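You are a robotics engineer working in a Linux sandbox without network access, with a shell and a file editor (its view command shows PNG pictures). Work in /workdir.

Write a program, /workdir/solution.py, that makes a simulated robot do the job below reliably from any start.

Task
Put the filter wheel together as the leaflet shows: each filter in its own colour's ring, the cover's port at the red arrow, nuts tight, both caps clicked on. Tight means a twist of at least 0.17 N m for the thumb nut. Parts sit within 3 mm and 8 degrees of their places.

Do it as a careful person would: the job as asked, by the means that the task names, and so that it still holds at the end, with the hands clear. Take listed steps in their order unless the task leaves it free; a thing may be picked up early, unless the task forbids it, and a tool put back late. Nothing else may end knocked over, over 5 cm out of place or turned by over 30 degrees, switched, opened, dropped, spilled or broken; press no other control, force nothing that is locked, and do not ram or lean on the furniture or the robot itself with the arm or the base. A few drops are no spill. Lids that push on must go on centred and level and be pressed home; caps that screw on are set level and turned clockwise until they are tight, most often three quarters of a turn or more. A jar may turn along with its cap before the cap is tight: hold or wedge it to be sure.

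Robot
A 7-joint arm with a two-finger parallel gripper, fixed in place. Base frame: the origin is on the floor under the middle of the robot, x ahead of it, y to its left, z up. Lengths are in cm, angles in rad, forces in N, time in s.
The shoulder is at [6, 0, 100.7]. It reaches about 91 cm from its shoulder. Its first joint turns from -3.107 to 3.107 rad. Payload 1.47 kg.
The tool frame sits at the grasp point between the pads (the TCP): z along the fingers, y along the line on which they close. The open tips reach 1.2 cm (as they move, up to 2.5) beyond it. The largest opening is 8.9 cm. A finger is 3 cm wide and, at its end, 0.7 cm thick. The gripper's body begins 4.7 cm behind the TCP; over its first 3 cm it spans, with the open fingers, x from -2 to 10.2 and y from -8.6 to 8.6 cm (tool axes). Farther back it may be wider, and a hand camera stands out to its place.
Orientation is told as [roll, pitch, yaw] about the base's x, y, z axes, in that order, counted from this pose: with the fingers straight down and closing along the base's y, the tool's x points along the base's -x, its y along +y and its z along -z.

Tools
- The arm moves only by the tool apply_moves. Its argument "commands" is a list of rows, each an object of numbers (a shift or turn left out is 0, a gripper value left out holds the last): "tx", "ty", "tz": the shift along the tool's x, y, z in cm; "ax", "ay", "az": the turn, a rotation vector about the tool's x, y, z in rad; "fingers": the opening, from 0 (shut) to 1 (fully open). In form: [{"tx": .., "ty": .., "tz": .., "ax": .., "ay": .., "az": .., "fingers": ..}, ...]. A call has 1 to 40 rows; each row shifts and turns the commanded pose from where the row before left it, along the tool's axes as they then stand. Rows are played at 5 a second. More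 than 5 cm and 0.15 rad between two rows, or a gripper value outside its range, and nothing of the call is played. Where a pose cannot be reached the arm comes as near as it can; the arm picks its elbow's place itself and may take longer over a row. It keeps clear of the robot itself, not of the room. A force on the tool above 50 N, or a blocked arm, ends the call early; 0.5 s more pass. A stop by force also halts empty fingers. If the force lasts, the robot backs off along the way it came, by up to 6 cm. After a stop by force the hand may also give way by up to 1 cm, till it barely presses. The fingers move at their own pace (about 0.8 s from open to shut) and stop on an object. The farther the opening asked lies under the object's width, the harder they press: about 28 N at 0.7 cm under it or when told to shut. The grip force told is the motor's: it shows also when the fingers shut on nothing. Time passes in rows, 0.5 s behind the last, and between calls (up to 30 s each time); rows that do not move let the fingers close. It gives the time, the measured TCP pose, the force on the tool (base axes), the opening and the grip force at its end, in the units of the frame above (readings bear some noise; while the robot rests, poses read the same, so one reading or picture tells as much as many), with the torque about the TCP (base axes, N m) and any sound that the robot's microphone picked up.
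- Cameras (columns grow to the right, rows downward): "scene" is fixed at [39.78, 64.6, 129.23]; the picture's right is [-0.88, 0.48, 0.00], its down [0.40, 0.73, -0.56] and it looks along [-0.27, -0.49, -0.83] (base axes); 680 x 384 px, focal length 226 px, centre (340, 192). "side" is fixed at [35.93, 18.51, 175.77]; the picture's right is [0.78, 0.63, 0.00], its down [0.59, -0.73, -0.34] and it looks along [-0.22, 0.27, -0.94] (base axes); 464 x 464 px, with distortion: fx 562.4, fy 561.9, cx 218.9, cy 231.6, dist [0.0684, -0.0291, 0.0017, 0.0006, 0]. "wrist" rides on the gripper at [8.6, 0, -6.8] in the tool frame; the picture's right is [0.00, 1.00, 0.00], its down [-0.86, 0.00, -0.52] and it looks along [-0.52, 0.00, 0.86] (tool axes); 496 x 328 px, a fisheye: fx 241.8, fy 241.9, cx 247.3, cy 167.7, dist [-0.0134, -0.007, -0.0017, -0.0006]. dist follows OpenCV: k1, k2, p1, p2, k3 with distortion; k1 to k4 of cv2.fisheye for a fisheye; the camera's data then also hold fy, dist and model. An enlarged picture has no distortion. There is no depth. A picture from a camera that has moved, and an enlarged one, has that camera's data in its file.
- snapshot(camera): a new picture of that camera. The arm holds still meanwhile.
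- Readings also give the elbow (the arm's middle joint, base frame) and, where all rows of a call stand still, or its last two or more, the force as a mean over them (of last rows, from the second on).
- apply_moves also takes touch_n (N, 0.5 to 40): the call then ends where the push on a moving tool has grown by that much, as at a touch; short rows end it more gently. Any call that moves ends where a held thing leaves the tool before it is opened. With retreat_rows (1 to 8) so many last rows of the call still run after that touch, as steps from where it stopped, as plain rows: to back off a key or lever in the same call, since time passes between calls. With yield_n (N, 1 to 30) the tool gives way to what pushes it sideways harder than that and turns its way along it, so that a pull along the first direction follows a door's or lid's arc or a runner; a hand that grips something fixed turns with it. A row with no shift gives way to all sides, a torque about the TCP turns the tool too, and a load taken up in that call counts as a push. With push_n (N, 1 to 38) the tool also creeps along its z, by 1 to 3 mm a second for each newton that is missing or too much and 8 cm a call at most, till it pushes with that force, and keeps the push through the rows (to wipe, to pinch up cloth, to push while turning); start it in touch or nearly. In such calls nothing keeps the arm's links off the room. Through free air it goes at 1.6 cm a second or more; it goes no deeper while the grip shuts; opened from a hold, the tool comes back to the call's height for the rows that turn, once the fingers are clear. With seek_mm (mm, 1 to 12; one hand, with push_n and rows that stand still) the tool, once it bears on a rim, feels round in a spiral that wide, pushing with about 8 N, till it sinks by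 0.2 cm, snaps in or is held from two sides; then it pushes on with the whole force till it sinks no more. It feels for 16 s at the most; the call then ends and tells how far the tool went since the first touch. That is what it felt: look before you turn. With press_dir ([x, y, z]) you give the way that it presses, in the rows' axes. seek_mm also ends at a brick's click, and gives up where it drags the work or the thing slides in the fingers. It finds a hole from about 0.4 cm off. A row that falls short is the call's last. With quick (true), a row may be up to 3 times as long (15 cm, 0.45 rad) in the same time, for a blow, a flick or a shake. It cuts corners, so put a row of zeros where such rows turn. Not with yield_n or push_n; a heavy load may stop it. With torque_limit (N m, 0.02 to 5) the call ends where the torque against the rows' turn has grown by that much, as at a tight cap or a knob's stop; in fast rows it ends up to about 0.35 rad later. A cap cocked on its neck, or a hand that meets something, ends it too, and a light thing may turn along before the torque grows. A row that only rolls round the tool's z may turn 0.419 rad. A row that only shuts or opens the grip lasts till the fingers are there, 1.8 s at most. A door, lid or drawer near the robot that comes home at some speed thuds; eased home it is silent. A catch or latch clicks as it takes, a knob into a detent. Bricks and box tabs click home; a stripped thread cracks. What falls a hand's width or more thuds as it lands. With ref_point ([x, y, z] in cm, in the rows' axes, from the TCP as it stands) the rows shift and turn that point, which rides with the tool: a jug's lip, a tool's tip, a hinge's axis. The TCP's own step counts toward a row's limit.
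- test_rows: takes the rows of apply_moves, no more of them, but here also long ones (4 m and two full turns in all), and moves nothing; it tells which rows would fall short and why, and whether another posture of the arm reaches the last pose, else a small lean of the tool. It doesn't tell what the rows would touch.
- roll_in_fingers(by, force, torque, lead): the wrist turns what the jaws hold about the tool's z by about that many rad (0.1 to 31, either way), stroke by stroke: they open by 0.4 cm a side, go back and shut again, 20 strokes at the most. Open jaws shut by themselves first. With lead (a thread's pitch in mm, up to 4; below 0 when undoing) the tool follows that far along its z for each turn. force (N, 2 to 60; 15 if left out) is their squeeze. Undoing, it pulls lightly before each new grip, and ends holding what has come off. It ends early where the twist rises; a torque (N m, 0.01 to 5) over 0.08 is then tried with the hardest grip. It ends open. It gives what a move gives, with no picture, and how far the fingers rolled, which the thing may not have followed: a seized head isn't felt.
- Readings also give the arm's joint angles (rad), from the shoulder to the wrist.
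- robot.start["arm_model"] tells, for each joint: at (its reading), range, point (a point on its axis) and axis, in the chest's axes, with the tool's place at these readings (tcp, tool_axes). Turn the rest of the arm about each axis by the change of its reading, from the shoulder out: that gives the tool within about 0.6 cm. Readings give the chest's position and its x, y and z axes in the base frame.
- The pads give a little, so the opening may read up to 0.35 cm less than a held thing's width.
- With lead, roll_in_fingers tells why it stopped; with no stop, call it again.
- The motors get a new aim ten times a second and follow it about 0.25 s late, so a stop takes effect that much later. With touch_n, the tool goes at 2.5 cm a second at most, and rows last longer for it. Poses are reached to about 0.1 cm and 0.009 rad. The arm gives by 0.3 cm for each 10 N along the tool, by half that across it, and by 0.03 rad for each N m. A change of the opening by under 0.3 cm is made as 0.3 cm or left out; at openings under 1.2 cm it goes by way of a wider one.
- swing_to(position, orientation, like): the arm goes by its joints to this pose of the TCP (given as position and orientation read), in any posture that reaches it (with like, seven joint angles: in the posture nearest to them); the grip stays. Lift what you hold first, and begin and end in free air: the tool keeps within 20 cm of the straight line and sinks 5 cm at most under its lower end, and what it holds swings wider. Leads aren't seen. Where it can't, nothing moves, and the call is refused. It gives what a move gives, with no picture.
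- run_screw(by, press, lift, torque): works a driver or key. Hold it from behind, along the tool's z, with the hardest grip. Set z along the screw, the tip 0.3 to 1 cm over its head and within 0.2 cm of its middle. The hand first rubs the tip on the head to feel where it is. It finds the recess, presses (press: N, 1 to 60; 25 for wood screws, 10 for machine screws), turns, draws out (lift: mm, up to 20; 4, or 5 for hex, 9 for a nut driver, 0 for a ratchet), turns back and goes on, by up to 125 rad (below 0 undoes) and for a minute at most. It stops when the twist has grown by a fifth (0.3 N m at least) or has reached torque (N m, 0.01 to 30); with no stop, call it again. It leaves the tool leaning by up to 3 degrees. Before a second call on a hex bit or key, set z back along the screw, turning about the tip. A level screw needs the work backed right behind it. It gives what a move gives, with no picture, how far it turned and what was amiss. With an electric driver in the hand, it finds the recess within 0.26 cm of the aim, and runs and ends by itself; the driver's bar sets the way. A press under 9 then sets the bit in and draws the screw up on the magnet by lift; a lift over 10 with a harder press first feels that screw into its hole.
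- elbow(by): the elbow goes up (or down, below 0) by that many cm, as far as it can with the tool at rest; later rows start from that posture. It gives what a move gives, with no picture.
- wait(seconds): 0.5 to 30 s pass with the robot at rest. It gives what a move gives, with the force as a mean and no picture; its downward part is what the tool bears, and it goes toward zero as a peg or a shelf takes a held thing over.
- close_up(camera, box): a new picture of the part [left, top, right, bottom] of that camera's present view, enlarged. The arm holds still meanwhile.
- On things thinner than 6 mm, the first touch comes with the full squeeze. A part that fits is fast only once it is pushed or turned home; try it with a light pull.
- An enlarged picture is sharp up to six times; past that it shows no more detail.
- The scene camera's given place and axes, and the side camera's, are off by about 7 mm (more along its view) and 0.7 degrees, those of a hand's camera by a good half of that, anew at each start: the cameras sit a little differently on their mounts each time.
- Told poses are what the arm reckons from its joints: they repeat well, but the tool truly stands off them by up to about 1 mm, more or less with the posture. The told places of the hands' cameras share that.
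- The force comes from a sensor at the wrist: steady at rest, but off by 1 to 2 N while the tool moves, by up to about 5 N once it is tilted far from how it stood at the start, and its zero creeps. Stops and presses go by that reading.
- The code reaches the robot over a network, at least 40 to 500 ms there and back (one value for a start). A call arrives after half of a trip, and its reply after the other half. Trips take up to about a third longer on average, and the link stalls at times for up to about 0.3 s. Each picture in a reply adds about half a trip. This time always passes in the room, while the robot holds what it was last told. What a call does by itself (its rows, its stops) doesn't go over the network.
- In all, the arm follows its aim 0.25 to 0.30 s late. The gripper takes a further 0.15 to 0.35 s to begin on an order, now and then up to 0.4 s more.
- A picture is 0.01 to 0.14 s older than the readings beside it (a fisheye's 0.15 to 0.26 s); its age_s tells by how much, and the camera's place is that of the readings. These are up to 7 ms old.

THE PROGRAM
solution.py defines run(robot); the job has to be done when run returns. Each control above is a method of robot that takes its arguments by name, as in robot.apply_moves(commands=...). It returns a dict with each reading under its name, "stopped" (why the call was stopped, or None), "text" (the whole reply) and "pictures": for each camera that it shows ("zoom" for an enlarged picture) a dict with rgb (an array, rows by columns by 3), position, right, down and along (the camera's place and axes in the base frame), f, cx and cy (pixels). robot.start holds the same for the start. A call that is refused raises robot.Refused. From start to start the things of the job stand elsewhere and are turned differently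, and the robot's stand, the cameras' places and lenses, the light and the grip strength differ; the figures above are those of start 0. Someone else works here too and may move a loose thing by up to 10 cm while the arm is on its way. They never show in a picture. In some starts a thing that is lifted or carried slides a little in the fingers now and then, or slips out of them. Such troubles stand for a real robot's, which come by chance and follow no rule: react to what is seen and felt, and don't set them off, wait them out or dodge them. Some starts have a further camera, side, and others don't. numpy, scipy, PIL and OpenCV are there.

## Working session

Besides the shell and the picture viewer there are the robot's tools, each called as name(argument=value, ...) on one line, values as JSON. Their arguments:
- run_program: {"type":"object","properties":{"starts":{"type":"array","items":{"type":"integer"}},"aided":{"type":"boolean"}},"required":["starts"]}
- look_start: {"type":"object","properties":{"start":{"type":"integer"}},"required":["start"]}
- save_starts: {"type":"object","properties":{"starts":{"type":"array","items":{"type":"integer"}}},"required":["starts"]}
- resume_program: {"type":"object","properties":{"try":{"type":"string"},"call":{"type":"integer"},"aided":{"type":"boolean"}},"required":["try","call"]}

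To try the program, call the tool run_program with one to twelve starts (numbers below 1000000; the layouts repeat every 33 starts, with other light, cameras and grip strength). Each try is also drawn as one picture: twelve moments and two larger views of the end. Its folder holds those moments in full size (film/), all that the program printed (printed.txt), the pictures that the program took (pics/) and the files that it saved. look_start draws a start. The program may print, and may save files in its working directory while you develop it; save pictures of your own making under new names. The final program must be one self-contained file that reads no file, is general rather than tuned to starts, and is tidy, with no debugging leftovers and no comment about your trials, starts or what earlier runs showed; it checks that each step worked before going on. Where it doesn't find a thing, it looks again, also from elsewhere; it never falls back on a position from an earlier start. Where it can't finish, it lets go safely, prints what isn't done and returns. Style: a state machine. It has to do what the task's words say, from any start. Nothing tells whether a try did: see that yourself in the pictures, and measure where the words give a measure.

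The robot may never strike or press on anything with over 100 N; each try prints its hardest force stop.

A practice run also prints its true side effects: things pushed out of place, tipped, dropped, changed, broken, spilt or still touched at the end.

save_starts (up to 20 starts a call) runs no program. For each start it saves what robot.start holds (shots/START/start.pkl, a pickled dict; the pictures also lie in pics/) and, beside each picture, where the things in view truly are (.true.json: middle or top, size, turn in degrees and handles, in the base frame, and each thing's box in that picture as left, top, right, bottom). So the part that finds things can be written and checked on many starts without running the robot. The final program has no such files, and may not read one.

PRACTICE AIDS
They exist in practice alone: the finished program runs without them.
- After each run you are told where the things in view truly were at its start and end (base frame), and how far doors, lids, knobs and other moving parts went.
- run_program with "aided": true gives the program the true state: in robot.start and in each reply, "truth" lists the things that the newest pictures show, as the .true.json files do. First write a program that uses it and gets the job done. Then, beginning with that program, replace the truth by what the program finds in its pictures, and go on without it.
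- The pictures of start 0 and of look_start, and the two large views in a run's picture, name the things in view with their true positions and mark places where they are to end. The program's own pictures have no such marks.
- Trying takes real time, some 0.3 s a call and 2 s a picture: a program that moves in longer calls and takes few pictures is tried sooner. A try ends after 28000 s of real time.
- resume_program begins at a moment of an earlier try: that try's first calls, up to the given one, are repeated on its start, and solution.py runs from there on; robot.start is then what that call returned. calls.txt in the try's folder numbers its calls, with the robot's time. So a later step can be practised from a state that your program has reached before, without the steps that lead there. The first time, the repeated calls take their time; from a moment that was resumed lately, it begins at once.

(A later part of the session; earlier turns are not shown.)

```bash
        arrow = np.array([(x, y, BASE_TOP) for x in (-0.15, 0, 0.15) for y in (-7.5, -7.3, -7.1)])
        for yaw in (0.8, -0.8):
            self.find(base, 19.0, (yaw, -yaw, 0.0))
            view = self.camera.close(base.pose(BASE.outline))
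            arrow_scores += np.array([tint(view.colours(base.pose(arrow * [1, side, 1])))[:, 0].sum() for side in (1, -1)])
            view = self.camera.close(base.pose(1.5 * DUST_CAP.outline + PLATE_TOP * UP))
            pins = base.pose(PIN_RADIUS * heading(angles) + (PLATE_TOP + np.linspace(0.2, 1.0, 5))[:, None, None] * UP)
            pin_scores += yellowness(view.sample(view.pixels(pins))).mean(0)
        pin_scores = np.maximum(pin_scores - (pin_scores.max() + np.median(pin_scores)) / 2, 0)
        if pin_scores.max() < 0.08 or abs(arrow_scores[0] - arrow_scores[1]) < 0.5:
            raise Trouble("the base's drive pin or red arrow does not show")
        pin = np.angle(pin_scores @ np.exp(1j * angles))
        if arrow_scores[1] > arrow_scores[0]:
            base.pose, pin = base.pose @ upright((0, 0, 0), np.pi), pin + np.pi

        disc, cover, filters = bench.the(DISC), bench.the(COVER), bench.all(FILTER)
        _, order = linear_sum_assignment([[np.linalg.norm(part.colour - ring) for part in filters] for ring in self.ring_colours])
        self.steps = [Step("disc onto the shaft", disc, base, upright(PLATE_TOP * UP, pin), SHAFT_TOP - PLATE_TOP),
                      Step("shaft cap", bench.the(SHAFT_CAP), disc, Pose(HUB_TOP * UP), 0.94, 0.24)]
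        self.steps += [Step(f"filter {number + 1}", filters[index], disc, Pose(RING_RADIUS * heading(angle) + POCKET_FLOOR * UP), 0.52, 0.07)
                       for number, (index, angle) in enumerate(zip(order, RING_ANGLES))]
        self.steps += [Step("cover", cover, base, Pose(BASE_TOP * UP), 2.1)]
        self.steps += [Step("thumb nut", nut, cover, Pose((x, 0, COVER_TOP)), 0.9, 0.66, stud_shape(x))
                       for nut, x in zip(bench.all(NUT), (POST_X, -POST_X))]
        self.steps += [Step("dust cap", bench.the(DUST_CAP), cover, Pose(PORT + (PORT_TOP - 0.94) * UP), 0.94, 0.14)]
        return State.NEXT_STEP

    # ---- fetching a part

    def next_step(self):
        self.troubles = 0
        return State.APPROACH if self.steps else State.RETIRE

    def gripping(self, pose, yaw):
        """The tool's pose that grips the step's part when that stands at `pose`."""
        return hand_down(pose(self.kind.grip) + tip_depth(self.kind.width) * UP, yaw)

    def yaw_costs(self, pose, yaws, opening):
        """How awkward each yaw of the hand is with the part at `pose`: close to other things, or to the wrist's limit."""
        outline, middle = hand_outline(opening), self.arm.roll_free_yaw(pose.p)
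        host = [self.step.host] if self.kind is FILTER and pose is not self.step.part.pose else []
        room = np.array([self.bench.clearance(self.gripping(pose, yaw)(outline[outline[:, 2] < 2.0 + 9 * (not host)]), self.step.part)
                         for yaw in yaws])
        return 12 * np.maximum(0.7 - room, 0) ** 2 + np.maximum(np.abs(wrap(yaws - middle)) - 1.3, 0) ** 2

    def plan(self):
        """Chooses the hand's yaws for taking the part and for seating it; gives the gripping pose."""
        kind, pose, seat = self.kind, self.step.part.pose, self.seat
        turns = np.radians(np.arange(0, 360, 10))
        take_yaws, place_yaws = pose.yaw + turns, seat.yaw + turns
        take, place = self.yaw_costs(pose, take_yaws, kind.width + 1.2), self.yaw_costs(seat, place_yaws, kind.width + 0.6)
        if kind is NUT:
            place = 2 * wrap(place_yaws - self.arm.roll_free_yaw(seat.p) - 2.0) ** 2
        if kind is COVER:
            take = take + 12 * np.sin(turns) ** 2  # only jaws that close towards its middle keep it level
        costs = take[:, None] + place + 0.05 * np.abs(wrap(take_yaws[:, None] - place_yaws))
        if not kind.is_round:
            costs = costs + 1e3 * (1 - np.eye(len(turns)))
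        for attempt in range(2):
            tried = costs.copy()
            for _ in range(5):
                i, j = np.unravel_index(tried.argmin(), tried.shape)
                grip, goal = self.gripping(pose, take_yaws[i]), self.gripping(seat, place_yaws[j])
                load = (grip.inv @ pose)(kind.outline)
                if self.arm.can_reach(*self.scout.route(grip), grip, *self.scout.route(goal, load, grip), goal):
                    self.place_yaw = place_yaws[j]
                    return grip
                tried += 3 * ((np.abs(wrap(turns - turns[i])) < 0.5)[:, None] + (np.abs(wrap(turns - turns[j])) < 0.5) * 1.0)
            if not attempt:
                self.scout.take_posture()
        raise Trouble("no way to reach both the part and its seat")

    def approach(self):
        part = self.step.part
        if part.pose is None:
            return State.SEARCH
        self.scout.travel(self.plan(), opening=self.kind.width + 1.2)
        self.source = part.pose
        if self.scout.confirm(part):
            return State.GRASP
        part.pose = None
        raise Trouble("the part is not where it was")

    def search(self):
        part = self.step.part
        if not self.scout.seek_near(self.source.p) and part.pose is None:
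            raise Trouble("the part is not to be found")
        if part.kind is DISC:
            self.find(part, 0.0)
            part.pose = self.turn_to_pin_hole([self.camera.close(part.pose(DISC.outline))], part.pose)
        return State.APPROACH

    def holding(self):
        return self.arm.reading["grasp_force"] > 5 and -0.35 < self.arm.opening - self.kind.width < 0.25

    def grasp(self):
        arm, part = self.arm, self.step.part
        grip = self.gripping(part.pose, hand_yaw(arm.aim))
        arm.move(grip.at_height(arm.aim.p[2]), grip.raised(1.0), touch_n=self.TOUCH, step=0.5)
        if not arm.reading["stopped"]:
            arm.move(grip, touch_n=self.TOUCH, step=0.2, still=2)
        if arm.tool.p[2] > grip.p[2] + 0.2:
            raise Trouble("the fingers met something on the way down")
        arm.set_fingers(self.kind.width - 1.0)
        if not self.holding():
            raise Trouble("the fingers did not close on the part")
        self.hold = arm.tool.inv @ part.pose
        self.hold.p[1] -= self.hold(self.kind.grip)[1]
        self.source, part.pose, self.misses = part.pose, None, 0
        return State.CARRY

    # ---- seating it

    def seating(self, lift):
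        """The tool's pose that holds the part upright, `lift` cm above its seat."""
        seat = self.seat
        if self.kind.is_round:
            seat = upright(seat.p, (hand_down(seat.p, self.place_yaw) @ self.hold).yaw)
        return seat.raised(lift) @ self.hold.inv

    def check_hold(self):
        if not self.holding():
            self.hold = None
            raise Trouble("the part has slipped out of the fingers")

    def carry(self):
        goal = self.seating(self.step.mouth + 1.5)
        self.arm.move(self.arm.aim.raised(1.5), step=0.75)
        if not self.arm.move(*self.scout.route(goal, self.hold(self.kind.outline)), still=3):
            self.check_hold()
            raise Trouble("the way to the seat was cut short")
        self.check_hold()
        return State.ALIGN

    def measure_hold(self, view):
        """Finds how the part sits in the fingers, where it may have slid or turned."""
        kind, tool, free = self.kind, view.tool, not self.kind.is_round
        result = fit([view], kind.shape, tool @ self.hold, (0.06, 0.03, 0.06, 0.004, 0.004, 0.01 * free), (0.12, 0.08, 0.05), frame=tool.R)
        if result.support < 0.8:
            middle = Pose(self.hold(kind.grip))
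            starts = [tool @ middle @ Pose((x, 0, z), turn(yaw * UP)) @ middle.inv @ self.hold
                      for x in (-0.3, 0, 0.3) for z in (-0.25, 0, 0.25, 0.5, 0.75, 1.0) for yaw in (-0.1, 0, 0.1)[1 - free:2 + free]]
            slid = best_fit([view], kind.shape, starts, (0.3, 0.03 + 0.4 * free, 0.3, 0.004 + 0.02 * free, 0.05, 0.05 * free),
                            reaches=(0.25, 0.15, 0.08, 0.05), frame=tool.R)
            result = slid if slid.support > result.support + 0.08 else result
        if result.support < 0.55:
            raise Trouble("it cannot be seen how the part sits in the fingers")
        self.hold = tool.inv @ result.pose

    def measure_seat(self, view):
        step, base = self.step, self.bench.the(BASE)
        view = view.behind([(self.kind.shape, view.tool @ self.hold)])
        slack = (0.05, 0.05, 0.03, 0, 0, 0.003) if step.host is base else (0.3, 0.3, 0.1, 0, 0, 0.03 * (step.host.kind is DISC))
        result = self.scout.fit_part(view, step.host, [step.host.pose], slack, reaches=(0.25, 0.15, 0.08, 0.05))
        if result.support < 0.5:
            raise Trouble("the seat is not where it was")
        self.bench.move(step.host, result.pose)
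        if step.guide:
            start = base.pose.shifted(self.seat.p - base.pose(step.seat.p + BASE_TOP * UP))
            result = fit([view], step.guide, start, (0.06, 0.06, 0.02, 0, 0, 0), (0.12, 0.08, 0.05))
            step.host.pose = step.host.pose.shifted((result.pose.p - start.p) * [1, 1, 0] * (result.support > 0.5))

    def align(self):
        """Looks at the part and its seat together, first from the cruise height and then from just above."""
        for lift in (self.step.mouth + 1.0, self.step.mouth + 0.3):
            around = self.seat(self.kind.outline * [1.2, 1.2, 0] + 1.5 * unit(self.kind.outline * [1, 1, 0]))
            view = self.camera.close(np.r_[(self.arm.tool @ self.hold)(self.kind.outline), around])
            self.measure_hold(view)
            self.measure_seat(view)
            goal = self.seating(lift)
            if not self.arm.move(goal.at_height(max(goal.p[2], self.arm.aim.p[2])), goal, touch_n=self.TOUCH, step=0.5, still=3):
                raise Trouble("something is in the way above the seat")
            self.check_hold()
        return State.INSERT

    def lift_of_part(self):
        """How far the held part is above its final place."""
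        return self.seat.inv((self.arm.tool @ self.hold).p)[2]

    def insert(self):
        arm, step = self.arm, self.step
        arm.move(self.seating(step.rest - 0.3), touch_n=self.TOUCH + 3 * (not self.kind.is_round), step=0.15)
        allowance = min(0.2, 0.6 * (step.mouth - step.rest))
        if self.lift_of_part() > step.rest + allowance and self.misses:
            arm.note(self.robot.apply_moves(commands=[{"tz": 0.0}] * 5, push_n=8, seek_mm=3))
        if self.lift_of_part() > step.rest + allowance:
            return self.try_again("the part does not go in")
        return State.SCREW if self.kind is NUT else State.PRESS if self.kind in (SHAFT_CAP, DUST_CAP) else State.RELEASE

    def try_again(self, reason):
        self.misses += 1
        self.arm.go(self.arm.tool.raised(max(0.0, self.step.mouth + 1.0 - self.lift_of_part())), step=0.5)
        self.check_hold()
        if self.misses > 2:
            raise Trouble(reason)
        return State.ALIGN

    def heard_click(self):
        return any(sound in str(self.arm.reading.get("heard")) for sound in ("snap", "click"))

    def ease_off(self):
        self.arm.move(self.arm.tool, still=1)

    def let_go(self, pose):
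        self.arm.set_fingers(self.kind.width + 0.7)
        self.step.part.pose, self.hold = pose, None

    def press(self):
        """Pushes a cap home while holding it; if it does not click, with the shut fingertips from above."""
        arm = self.arm
        arm.move(arm.tool.raised(-1.0), touch_n=15, step=0.12)
        clicked = self.heard_click()
        self.let_go(self.seat)
        if not clicked:
            top = hand_down(self.seat.p + (self.kind.height + tip_depth(0.0)) * UP, hand_yaw(arm.aim))
            arm.go(top.raised(1.5))
            arm.set_fingers(0.0)
            arm.move(top.raised(-1.5), touch_n=28, step=0.15)
            arm.go(top.raised(1.5), opening=self.kind.width + 0.7)
        return State.CHECK

    def screw(self):
        """Starts the nut while holding it, makes sure by a light pull that it has caught, and rolls it tight."""
        arm, axis = self.arm, Pose(self.seat.p)
        start = arm.tool.raised(-0.06)
        arm.move(*(axis @ upright(-angle * self.NUT_PITCH / (20 * np.pi) * UP, -angle) @ axis.inv @ start
                   for angle in np.arange(0, 4.3, 0.14)), still=2)
        if arm.move(arm.tool.raised(0.4), touch_n=4, step=0.08):
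            self.place_yaw = hand_yaw(start)
            return self.try_again("the nut does not catch its thread")
        pose = upright(np.r_[axis.p[:2], axis.p[2] + self.step.rest - 0.07])
        self.let_go(pose)
        twists = list(self.NUT_TWISTS)
        for _ in range(8):
            arm.go(self.gripping(pose, hand_yaw(arm.aim)))
            left = (pose.p[2] - axis.p[2]) * 20 * np.pi / self.NUT_PITCH
            reply = self.robot.roll_in_fingers(by=float(np.clip(left + 6, 6, 31)), force=15, torque=twists[0], lead=self.NUT_PITCH)
            arm.note(reply)
            arm.go(arm.tool)
            was_down, pose = left < 6, self.find_on_seat(0.02).pose
            if pose.p[2] < axis.p[2] + 0.15 and "twist" in str(reply["stopped"]):
                return State.CHECK
            if was_down and len(twists) > 1:
                twists.pop(0)
        raise Trouble("the nut does not get tight")

    def release(self):
        self.let_go(self.seat)
        return State.CHECK

    def find_on_seat(self, lean):
        seat, kind = self.seat, self.kind
        view = self.camera.close(np.r_[seat(kind.outline), seat.raised(self.step.mouth)(kind.outline)])
        starts = [seat.raised(lift) for lift in np.arange(0, self.step.mouth + 0.1, 0.25)]
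        return self.scout.fit_part(view, self.step.part, starts, (0.06, 0.06, 0.5, lean, lean, 0 if kind.is_round else 0.05), reaches=(0.2, 0.12, 0.08, 0.05))

    def check(self):
        """Lifts the hand off the part and sees whether that sits in its place."""
        arm, part = self.arm, self.step.part
        arm.go(arm.tool.raised(3.0), step=1.0)
        result = self.find_on_seat(0.04)
        off = self.seat.inv @ result.pose
        self.source, part.pose = result.pose, result.pose
        if result.support < 0.6:
            part.pose = None
            raise Trouble("the part is not on its seat")
        if np.linalg.norm(off.p) > 0.2 or off.tilt > 0.08 or (not part.kind.is_round and abs(off.yaw) > 0.07):
            raise Trouble("the part does not sit right")
        part.pose, part.mounted = upright(result.pose.p, result.pose.yaw), True
        self.steps.pop(0)
        return State.NEXT_STEP

    # ---- troubles and the end

    def put_back(self):
        """Sets a held part down where it was taken from."""
        arm, pose = self.arm, upright(self.source.p, self.source.yaw)
        if self.kind.is_round:
            yaws = np.radians(np.arange(0, 360, 10))
            yaw = yaws[self.yaw_costs(pose, yaws, self.kind.width + 1.2).argmin()]
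            pose = upright(pose.p, (hand_down(pose.p, yaw) @ self.hold).yaw)
        goal = pose @ self.hold.inv
        self.scout.travel(goal, self.hold(self.kind.outline))
        arm.move(goal.raised(-0.4), touch_n=self.TOUCH, step=0.4)
        self.let_go(pose)

    def clear_hand(self):
        if self.hold is not None and self.holding():
            self.put_back()
        self.hold = None
        if self.steps and self.arm.asked_opening < self.kind.width:
            self.arm.set_fingers(self.kind.width + 1.2)
        if self.bench.height is not None:
            self.arm.go(self.arm.tool.at_height(max(self.arm.tool.p[2], self.scout.cruise_height())), step=2.0)

    def recover(self):
        self.clear_hand()
        if self.steps is None:
            return State.SURVEY
        return State.APPROACH

    def retire(self):
        self.clear_hand()
        self.arm.go(self.arm.aim.raised(6.0))
        return State.DONE


def run(robot):
    Job(robot).run()
E
sh w/build.sh; python3 -c "import main"; python3 -m pyflakes main.py 2>/dev/null | head
```

```text
(no output)
```

```bash
cd /workdir; ls; ls src w runs; wc -l src/*; cat w/build.sh; cat w/harness.py
```

```text
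__pycache__
main.py
pics
runs
shots
solution.py
src
start0
w
runs:
003_start0
004_start0
005_start0
006_start0
007_start0
008_start0
009_start21
009_start22
009_start24
009_start26
009_start28
009_start9
010_start0
011_start0
012_start0
013_start0
014_start0
015_start0
016_start0
017_start0

src:
10_geometry.py
20_parts.py
30_vision.py
40_arm.py
50_bench.py
60_job.py

w:
__pycache__
a.png
b0.pkl
build.sh
c1.py
c2.py
c3.py
c4.py
c5.py
dev.py
exp.py
f1.py
g_all.py
g_b2.py
g_base.py
g_disc.py
geo.py
harness.py
load.py
m0.pkl
m1.pkl
mont.py
s1.py
s2.py
s3.py
sum.py
t1.py
viewlog.py
  218 src/10_geometry.py
  147 src/20_parts.py
  276 src/30_vision.py
  188 src/40_arm.py
  235 src/50_bench.py
  445 src/60_job.py
 1509 total
#!/bin/sh
cd /workdir; cat src/*.py > main.py
"""dev wrapper: logs every call and picture"""
import pickle,time,numpy as np
np.set_printoptions(precision=3,suppress=True,linewidth=170)
STD=('time_s','position','orientation','wrist_force','torque','grip_width','grasp_force','joint angles','elbow','chest position','chest axes','mean force','stops so far')
class Logged:
    def __init__(s,robot,verbose=True):
        s._r=robot; s.start=robot.start; s.Refused=robot.Refused; s.log=[('start',{},robot.start)]; s.n=0; s.verbose=verbose; s.f=open('trace.txt','w')
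    def __getattr__(s,name):
        def call(**kw):
            t=time.time()
            try: r=getattr(s._r,name)(**kw)
            except s.Refused as e:
                s.say(f'  #{s.n} {name} REFUSED {e}'); s.log.append((name,kw,str(e))); raise
            s.n+=1; s.log.append((name,kw,r))
            o={k:v for k,v in kw.items() if k not in('commands','like')}
            if 'position' in r:
                ex=[l for l in r['text'].split('\n') if l.split(':')[0] not in STD and not l.startswith('joints allow')]
                s.say(f"  #{s.n} {name}[{len(kw.get('commands',[]))}] {o if name!='swing_to' else ''} t={r['time_s']} p={r['position']} o={r['orientation']} F={r.get('mean force',r['wrist_force'])} T={r['torque']} w={r['grip_width']}/{r['grasp_force']} j={r['joint angles']} {ex or ''} ({time.time()-t:.1f}s)")
            else: s.say(f"  #{s.n} {name} {o} {r['text'][:140] if name=='test_rows' else ''} ({time.time()-t:.1f}s)")
            return r
        return call
    def say(s,*a): print(*a,file=s.f,flush=True)
    def save(s): pickle.dump(s.log,open('log.pkl','wb'))
```

```bash
cd /workdir; cat src/10_geometry.py src/20_parts.py
```

```text
import copy
import enum
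import itertools

import cv2
import numpy as np
from scipy.optimize import linear_sum_assignment
from scipy.spatial.transform import Rotation

UP = np.array([0.0, 0.0, 1.0])
FINGERS_DOWN = np.diag([-1.0, 1.0, -1.0])


# ------------------------------------------------------------------ geometry

def turn(vector):
    return cv2.Rodrigues(np.asarray(vector, float))[0]


def turn_of(matrix):
    return Rotation.from_matrix(matrix).as_rotvec()


def unit(v):
    return v / np.maximum(np.linalg.norm(v, axis=-1, keepdims=True), 1e-12)


def wrap(angle):
    return (angle + np.pi) % (2 * np.pi) - np.pi


def heading(angle):
    return np.stack([np.cos(angle), np.sin(angle), np.zeros_like(angle, float)], -1)


class Pose:
    """A place p and a turn R; `a @ b` chains poses and `a(points)` carries points out of a's frame."""

    def __init__(self, p=(0, 0, 0), R=None):
        self.p = np.array(p, float)
        self.R = np.eye(3) if R is None else np.array(R, float)

    def __call__(self, points):
        return np.asarray(points, float) @ self.R.T + self.p

    def __matmul__(self, other):
        return Pose(self(other.p), self.R @ other.R)

    @property
    def inv(self):
        return Pose(-self.p @ self.R, self.R.T)

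    @property
    def yaw(self):
        return np.arctan2(self.R[1, 0], self.R[0, 0])

    @property
    def tilt(self):
        return np.arccos(np.clip(self.R[2, 2], -1, 1))

    def shifted(self, by):
        return Pose(self.p + by, self.R)

    def raised(self, by):
        return self.shifted(by * UP)

    def at_height(self, z):
        return self.raised(z - self.p[2])


def upright(p, yaw=0.0):
    return Pose(p, turn(yaw * UP))


def hand_down(p, yaw):
    """The tool at p with its fingers straight down; the camera then stands out towards yaw + pi."""
    return Pose(p, turn(yaw * UP) @ FINGERS_DOWN)


def hand_yaw(tool):
    return np.arctan2(-tool.R[0, 1], tool.R[1, 1])


class Cylinder:
    """An upright solid in a part's frame."""

    def __init__(self, radius, low, high, x=0.0, y=0.0):
        self.radius, self.low, self.high, self.xy = radius, low, high, np.array([x, y])

    def distance(self, points):
        side = np.linalg.norm(points[..., :2] - self.xy, axis=-1) - self.radius
        ends = np.maximum(self.low - points[..., 2], points[..., 2] - self.high)
        return np.where(np.minimum(side, ends) > 0, np.hypot(side, ends), np.maximum(side, ends))

    def hides(self, points, eye, margin):
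        ray, start = eye - points, points[:, :2] - self.xy
        a, b = (np.array([[self.low - margin], [self.high + margin]]) - points[:, 2]) / (ray[:, 2] + 1e-9)
        first, last = np.clip(np.minimum(a, b), 0, 1), np.clip(np.maximum(a, b), 0, 1)
        nearest = np.clip(-(start * ray[:, :2]).sum(1) / ((ray[:, :2] ** 2).sum(1) + 1e-9), first, last)
        return (last > first) & (np.linalg.norm(start + nearest[:, None] * ray[:, :2], axis=1) < self.radius + margin)

    def outline(self):
        ring = self.radius * heading(np.linspace(0, 2 * np.pi, 24, endpoint=False))
        return np.concatenate([ring + [*self.xy, z] for z in (self.low, self.high)])


class Box:
    """A solid with its faces square to its frame's axes."""

    def __init__(self, corner, opposite):
        self.low, self.high = np.minimum(corner, opposite), np.maximum(corner, opposite)

    def distance(self, points):
        out = np.maximum(self.low - points, points - self.high)
        return np.linalg.norm(np.maximum(out, 0), axis=-1) + np.minimum(out.max(-1), 0)

    def hides(self, points, eye, margin):
        ray = eye - points + 1e-9
        a, b = (self.low - margin - points) / ray, (self.high + margin - points) / ray
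        return np.maximum(np.minimum(a, b).max(1), 0) < np.minimum(np.maximum(a, b).min(1), 1)

    def outline(self):
        steps = [np.linspace(a, b, n) for a, b, n in zip(self.low, self.high, (5, 5, 3))]
        return np.array(list(itertools.product(*steps)))


class Placed:
    """A solid at a pose."""

    def __init__(self, solid, pose):
        self.solid, self.pose = solid, pose

    def distance(self, points):
        return self.solid.distance(self.pose.inv(points))

    def hides(self, points, eye, margin):
        return self.solid.hides(self.pose.inv(points), self.pose.inv(eye), margin)

    def outline(self):
        return self.pose(self.solid.outline())


class Shape:
    """A part as the edges that a camera sees of it, and as solids that hide things or stand in the way.

    An edge point is a row of four vectors: its place, its tangent, the step to the other edge of its chamfer
    (the light decides which of the two shows), and for the foot of a wall the direction from which it is seen.
    """

    def __init__(self, *solids):
        self.solids, self.walls, self.rows = list(solids), [], np.zeros((0, 4, 3))

    @staticmethod
    def _rows(points, tangents, chamfer=0.0, outward=0.0):
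        return np.stack(np.broadcast_arrays(points, tangents, chamfer, outward), 1)

    def rim(self, radius, z, x=0.0, y=0.0, foot=False, count=None, chamfer=(0.0, 0.0)):
        """A level circle; its chamfer goes so far outwards and upwards."""
        count = count or int(np.clip(36 * radius, 16, 120))
        out = heading((np.arange(count) + 0.3) * 2 * np.pi / count)
        rows = self._rows(radius * out + [x, y, z], np.cross(UP, out), chamfer[0] * out + chamfer[1] * UP, out * foot)
        self.rows = np.concatenate([self.rows, rows])
        return self

    def line(self, a, b, count=20):
        a, b = np.array(a, float), np.array(b, float)
        points = a + np.linspace(0, 1, count + 2)[1:-1, None] * (b - a)
        self.rows = np.concatenate([self.rows, self._rows(points, unit(b - a))])
        return self

    def wall(self, radius, low, high, x=0.0, y=0.0, count=8):
        """The two outlines of an upright cylinder."""
        self.walls.append((radius, np.linspace(low, high, count + 2)[1:-1], np.array([x, y, 0.0])))
        return self

    def __add__(self, other):
        both = Shape(*self.solids, *other.solids)
        both.walls, both.rows = self.walls + other.walls, np.concatenate([self.rows, other.rows])
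        return both

    def at(self, pose):
        """The shape moved to an upright pose."""
        moved = Shape(*(Placed(solid, pose) for solid in self.solids))
        moved.walls = [(radius, heights, pose(foot)) for radius, heights, foot in self.walls]
        moved.rows = self.rows @ pose.R.T + np.outer((1, 0, 0, 0), pose.p)
        return moved

    @property
    def points(self):
        return self.rows[:, 0]

    def edges(self, eye):
        """The rows of the edge points seen from `eye` (in the part's frame)."""
        outward = self.rows[:, 3]
        rows = [self.rows[~outward.any(1) | ((unit(eye - self.points) * outward).sum(1) > 0.08)]]
        for radius, heights, foot in self.walls:
            to_eye = eye - foot
            away = np.hypot(*to_eye[:2])
            if away > radius + 0.2 * abs(to_eye[2]):
                for side in (-1, 1):
                    angle = np.arctan2(to_eye[1], to_eye[0]) + side * np.arccos(radius / away)
                    rows.append(self._rows(foot + radius * heading(angle) + heights[:, None] * UP, UP))
        rows = np.concatenate(rows)
        return rows[~self.hides(rows[:, 0], eye, -0.03)]

    def hides(self, points, eye, margin):
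        hidden = np.zeros(len(points), bool)
        for solid in self.solids:
            hidden |= solid.hides(points, eye, margin)
        return hidden

    def distance(self, points):
        return np.min([solid.distance(points) for solid in self.solids], axis=0)

    def outline(self):
        return np.concatenate([solid.outline() for solid in self.solids])


class Tent:
    """The standing leaflet: two leaves that lean together over its x axis."""

    HALF_WIDTH, HALF_DEPTH, HEIGHT = 21.0, 9.65, 26.5

    def distance(self, points):
        slope = unit(np.array([self.HEIGHT, self.HALF_DEPTH]))
        leaf = (np.abs(points[..., 1]) - self.HALF_DEPTH) * slope[0] + points[..., 2] * slope[1]
        leaf, end = np.maximum(leaf, points[..., 2] - self.HEIGHT), np.abs(points[..., 0]) - self.HALF_WIDTH
        return np.where(np.minimum(leaf, end) > 0, np.hypot(leaf, end), np.maximum(leaf, end))

    def hides(self, points, eye, margin):
        return (self.distance(points + np.linspace(0, 1, 12)[:, None, None] * (eye - points)) < margin).any(0)


# --------------------------------------------------------------------- parts
# Every part's frame has its origin in the middle of the face that it rests on.

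BASE_TOP, PLATE_TOP, SHAFT_TOP, POST_TOP, STUD_TOP = 4.0, 4.4, 7.3, 7.9, 9.3
POST_X, PIN_RADIUS, RING_RADIUS = 8.5, 2.1, 4.5
DISC_TOP, HUB_TOP, POCKET_FLOOR = 0.74, 1.96, 0.22
COVER_TOP, PORT_TOP = 4.4, 6.2
PORT = np.array([0.0, -RING_RADIUS, 0.0])
RING_ANGLES = (np.arange(6) + 0.5) * np.pi / 3  # counted from the disc's pin hole


def stud_shape(x):
    return (Shape(Cylinder(0.3, POST_TOP, STUD_TOP - 0.1, x)).rim(0.2, STUD_TOP, x)
            .wall(0.3, STUD_TOP - 0.85, STUD_TOP - 0.1, x))


def shaft_shape():
    return (Shape(Cylinder(0.5, PLATE_TOP, SHAFT_TOP - 0.15)).rim(0.36, SHAFT_TOP, count=24)
            .rim(0.5, SHAFT_TOP - 0.14, count=24).wall(0.5, SHAFT_TOP - 0.85, SHAFT_TOP - 0.15))


def pin_shape():
    return (Shape(Cylinder(0.22, PLATE_TOP, PLATE_TOP + 0.9, PIN_RADIUS)).rim(0.23, PLATE_TOP + 0.9, PIN_RADIUS)
            .rim(0.22, PLATE_TOP, PIN_RADIUS, foot=True).wall(0.22, PLATE_TOP, PLATE_TOP + 0.9, PIN_RADIUS))


def base_shape():
    shape = Shape(Box((-10, -8, 0), (10, 8, BASE_TOP - 0.25)))
    corners = [(10, 8), (-10, 8), (-10, -8), (10, -8)]
    for a, b in zip(corners, corners[1:] + corners[:1]):
        shape.line((*a, BASE_TOP - 0.2), (*b, BASE_TOP - 0.2), 30)
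    shape.rim(2.48, PLATE_TOP, count=60).rim(1.5, BASE_TOP + 0.1, *PORT[:2])
    for x in (-POST_X, POST_X):
        post = Shape(Cylinder(0.7, BASE_TOP, POST_TOP, x)).rim(0.7, POST_TOP, x).wall(0.7, BASE_TOP, POST_TOP, x)
        shape = shape + post + stud_shape(x)
    return shape + shaft_shape().wall(0.5, PLATE_TOP, SHAFT_TOP - 0.9)


def disc_shape():
    shape = Shape(Cylinder(6.6, 0, DISC_TOP), Cylinder(1.2, DISC_TOP, HUB_TOP))
    for x, y, _ in RING_RADIUS * heading(RING_ANGLES):
        shape.rim(1.96, DISC_TOP, x, y, count=40).rim(1.495, DISC_TOP, x, y, count=32)
    shape.rim(0.487, DISC_TOP, PIN_RADIUS).rim(0.28, DISC_TOP, PIN_RADIUS)
    return shape.rim(1.2, HUB_TOP).rim(0.535, HUB_TOP).rim(6.6, DISC_TOP, count=60)


def port_shape():
    x, y, top = *PORT[:2], PORT_TOP - 0.06
    shape = Shape(Cylinder(1.8, COVER_TOP, top, x, y)).rim(1.795, top, x, y, chamfer=(-0.06, 0.06))
    shape.rim(1.25, top, x, y, count=24, chamfer=(0.06, 0.06))
    return shape.rim(1.8, COVER_TOP + 0.02, x, y, foot=True).wall(1.8, COVER_TOP, top, x, y)


def cover_shape():
    shape = Shape(Cylinder(7.25, 0, COVER_TOP), Box((-9.7, -1.17, COVER_TOP - 0.4), (9.7, 1.17, COVER_TOP)))
    for side in (-1, 1):
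        shape.rim(0.385, COVER_TOP, side * POST_X, count=24)
        ear = [(side * x, y, COVER_TOP) for x, y in ((7.3, -1.17), (9.7, -1.17), (9.7, 1.17), (7.3, 1.17))]
        for a, b in zip(ear, ear[1:]):
            shape.line(a, b, 8)
    return shape.rim(7.245, COVER_TOP) + port_shape()


def round_shape(radius, foot, top, chamfer, bore=None):
    shape = Shape(Cylinder(radius, foot, top - chamfer)).rim(radius, foot, foot=True, count=48).wall(radius, foot, top)
    shape.rim(radius, top - chamfer, count=48, chamfer=(-chamfer, chamfer))
    return shape.rim(bore, top - chamfer, count=40, chamfer=(chamfer, chamfer)) if bore else shape


def leaflet_shape():
    shape, (x, y, z) = Shape(Tent()), (Tent.HALF_WIDTH, Tent.HALF_DEPTH, Tent.HEIGHT)
    return shape.line((-x, -y, 0), (x, -y, 0), 40).line((-x, -y, 0), (-x, 0, z)).line((x, -y, 0), (x, 0, z))


def tip_depth(opening):
    """How far the fingertips reach beyond the TCP; the fingers ride on a 5.5 cm parallelogram."""
    return np.sqrt(5.5 ** 2 - (opening / 2 - 0.894) ** 2) - 3.004


def finger_edges(opening):
    """The fingers' outlines as the hand's camera sees them, in the tool's frame."""
    half, tip, shape = opening / 2, tip_depth(opening), Shape()
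    for side in (-1, 1):
        pad = [(x, side * half, tip - z) for x, z in ((1.1, 0.244), (-1.1, 0.244), (-1.4, 0.5), (-1.4, 3.0))]
        shape.line(pad[0], pad[1], 16).line(pad[2], pad[3], 16)
        shape.line((1.405, side * (half + 0.25), tip - 0.1), (1.405, side * (half + 0.6), tip - 0.1), 8)
        shoulder = [(1.156, side * (half + y), tip - z) for y, z in ((0.85, 1.544), (1.15, 1.544), (1.244, 1.7), (1.244, 2.7))]
        shape.line(shoulder[0], shoulder[1], 8).line(shoulder[2], shoulder[3], 10)
    return shape


def hand_shape(opening):
    """The fingers as solids, in the tool's frame."""
    half, tip, solids = opening / 2, tip_depth(opening), []
    for side in (-1, 1):
        solids += [Box((-1.5, side * half, tip - 1.7), (1.5, side * (half + 0.7), tip)),
                   Box((-1.5, side * half, tip - 3.8), (1.5, side * (half + 1.3), tip - 1.6)),
                   Box((-1.9, side * half, -8), (1.9, side * (half + 3.2), tip - 3.7))]
    return Shape(*solids)


def hand_outline(opening):
    reach = max(6.0, opening / 2 + 4.2)
    body = [Box((-2, -reach, -10), (2, reach, -4.7)), Box((-4, -6, -19), (4, 6, -7.7)),
            Box((4, -2.5, -11), (11, 2.5, -4.7)), Cylinder(5.0, -30, -19)]
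    return Shape(*hand_shape(opening).solids, *body).outline()


class Kind:
    """A sort of part: its shape, and the upright cylinder (width, middle) that the fingers take, down to `tips`."""

    def __init__(self, name, shape, width=0.0, tips=0.0, middle=(0, 0, 0), is_round=False):
        self.name, self.shape, self.width, self.is_round = name, shape, width, is_round
        self.grip = np.array(middle) + tips * UP
        self.outline = shape.outline()
        self.radius = np.linalg.norm(self.outline[:, :2], axis=1).max()
        self.height = self.outline[:, 2].max()


BASE = Kind("base", base_shape())
DISC = Kind("filter disc", disc_shape(), 2.4, DISC_TOP + 0.15)
COVER = Kind("cover", cover_shape(), 3.6, COVER_TOP + 0.2, PORT)
FILTER = Kind("filter", round_shape(1.398, 0, 1.4, 0.05, 1.15), 2.8, 0.45, is_round=True)
SHAFT_CAP = Kind("shaft cap", round_shape(1.0, 0, 1.2, 0.1), 2.0, 0.2, is_round=True)
NUT = Kind("thumb nut", round_shape(1.173, 0.4, 1.4, 0, 0.33), 2.4, 0.25, is_round=True)
DUST_CAP = Kind("dust cap", round_shape(2.118, 0, 1.2, 0.1), 4.24, 0.2, is_round=True)
LEAFLET = leaflet_shape()
KIT = {BASE: 1, DISC: 1, COVER: 1, FILTER: 6, SHAFT_CAP: 1, NUT: 2, DUST_CAP: 1}
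SMALL = [kind for kind in KIT if kind.is_round]
SHARED_ERROR = 0.25  # neighbouring edge points err alike, so each counts only this much
```

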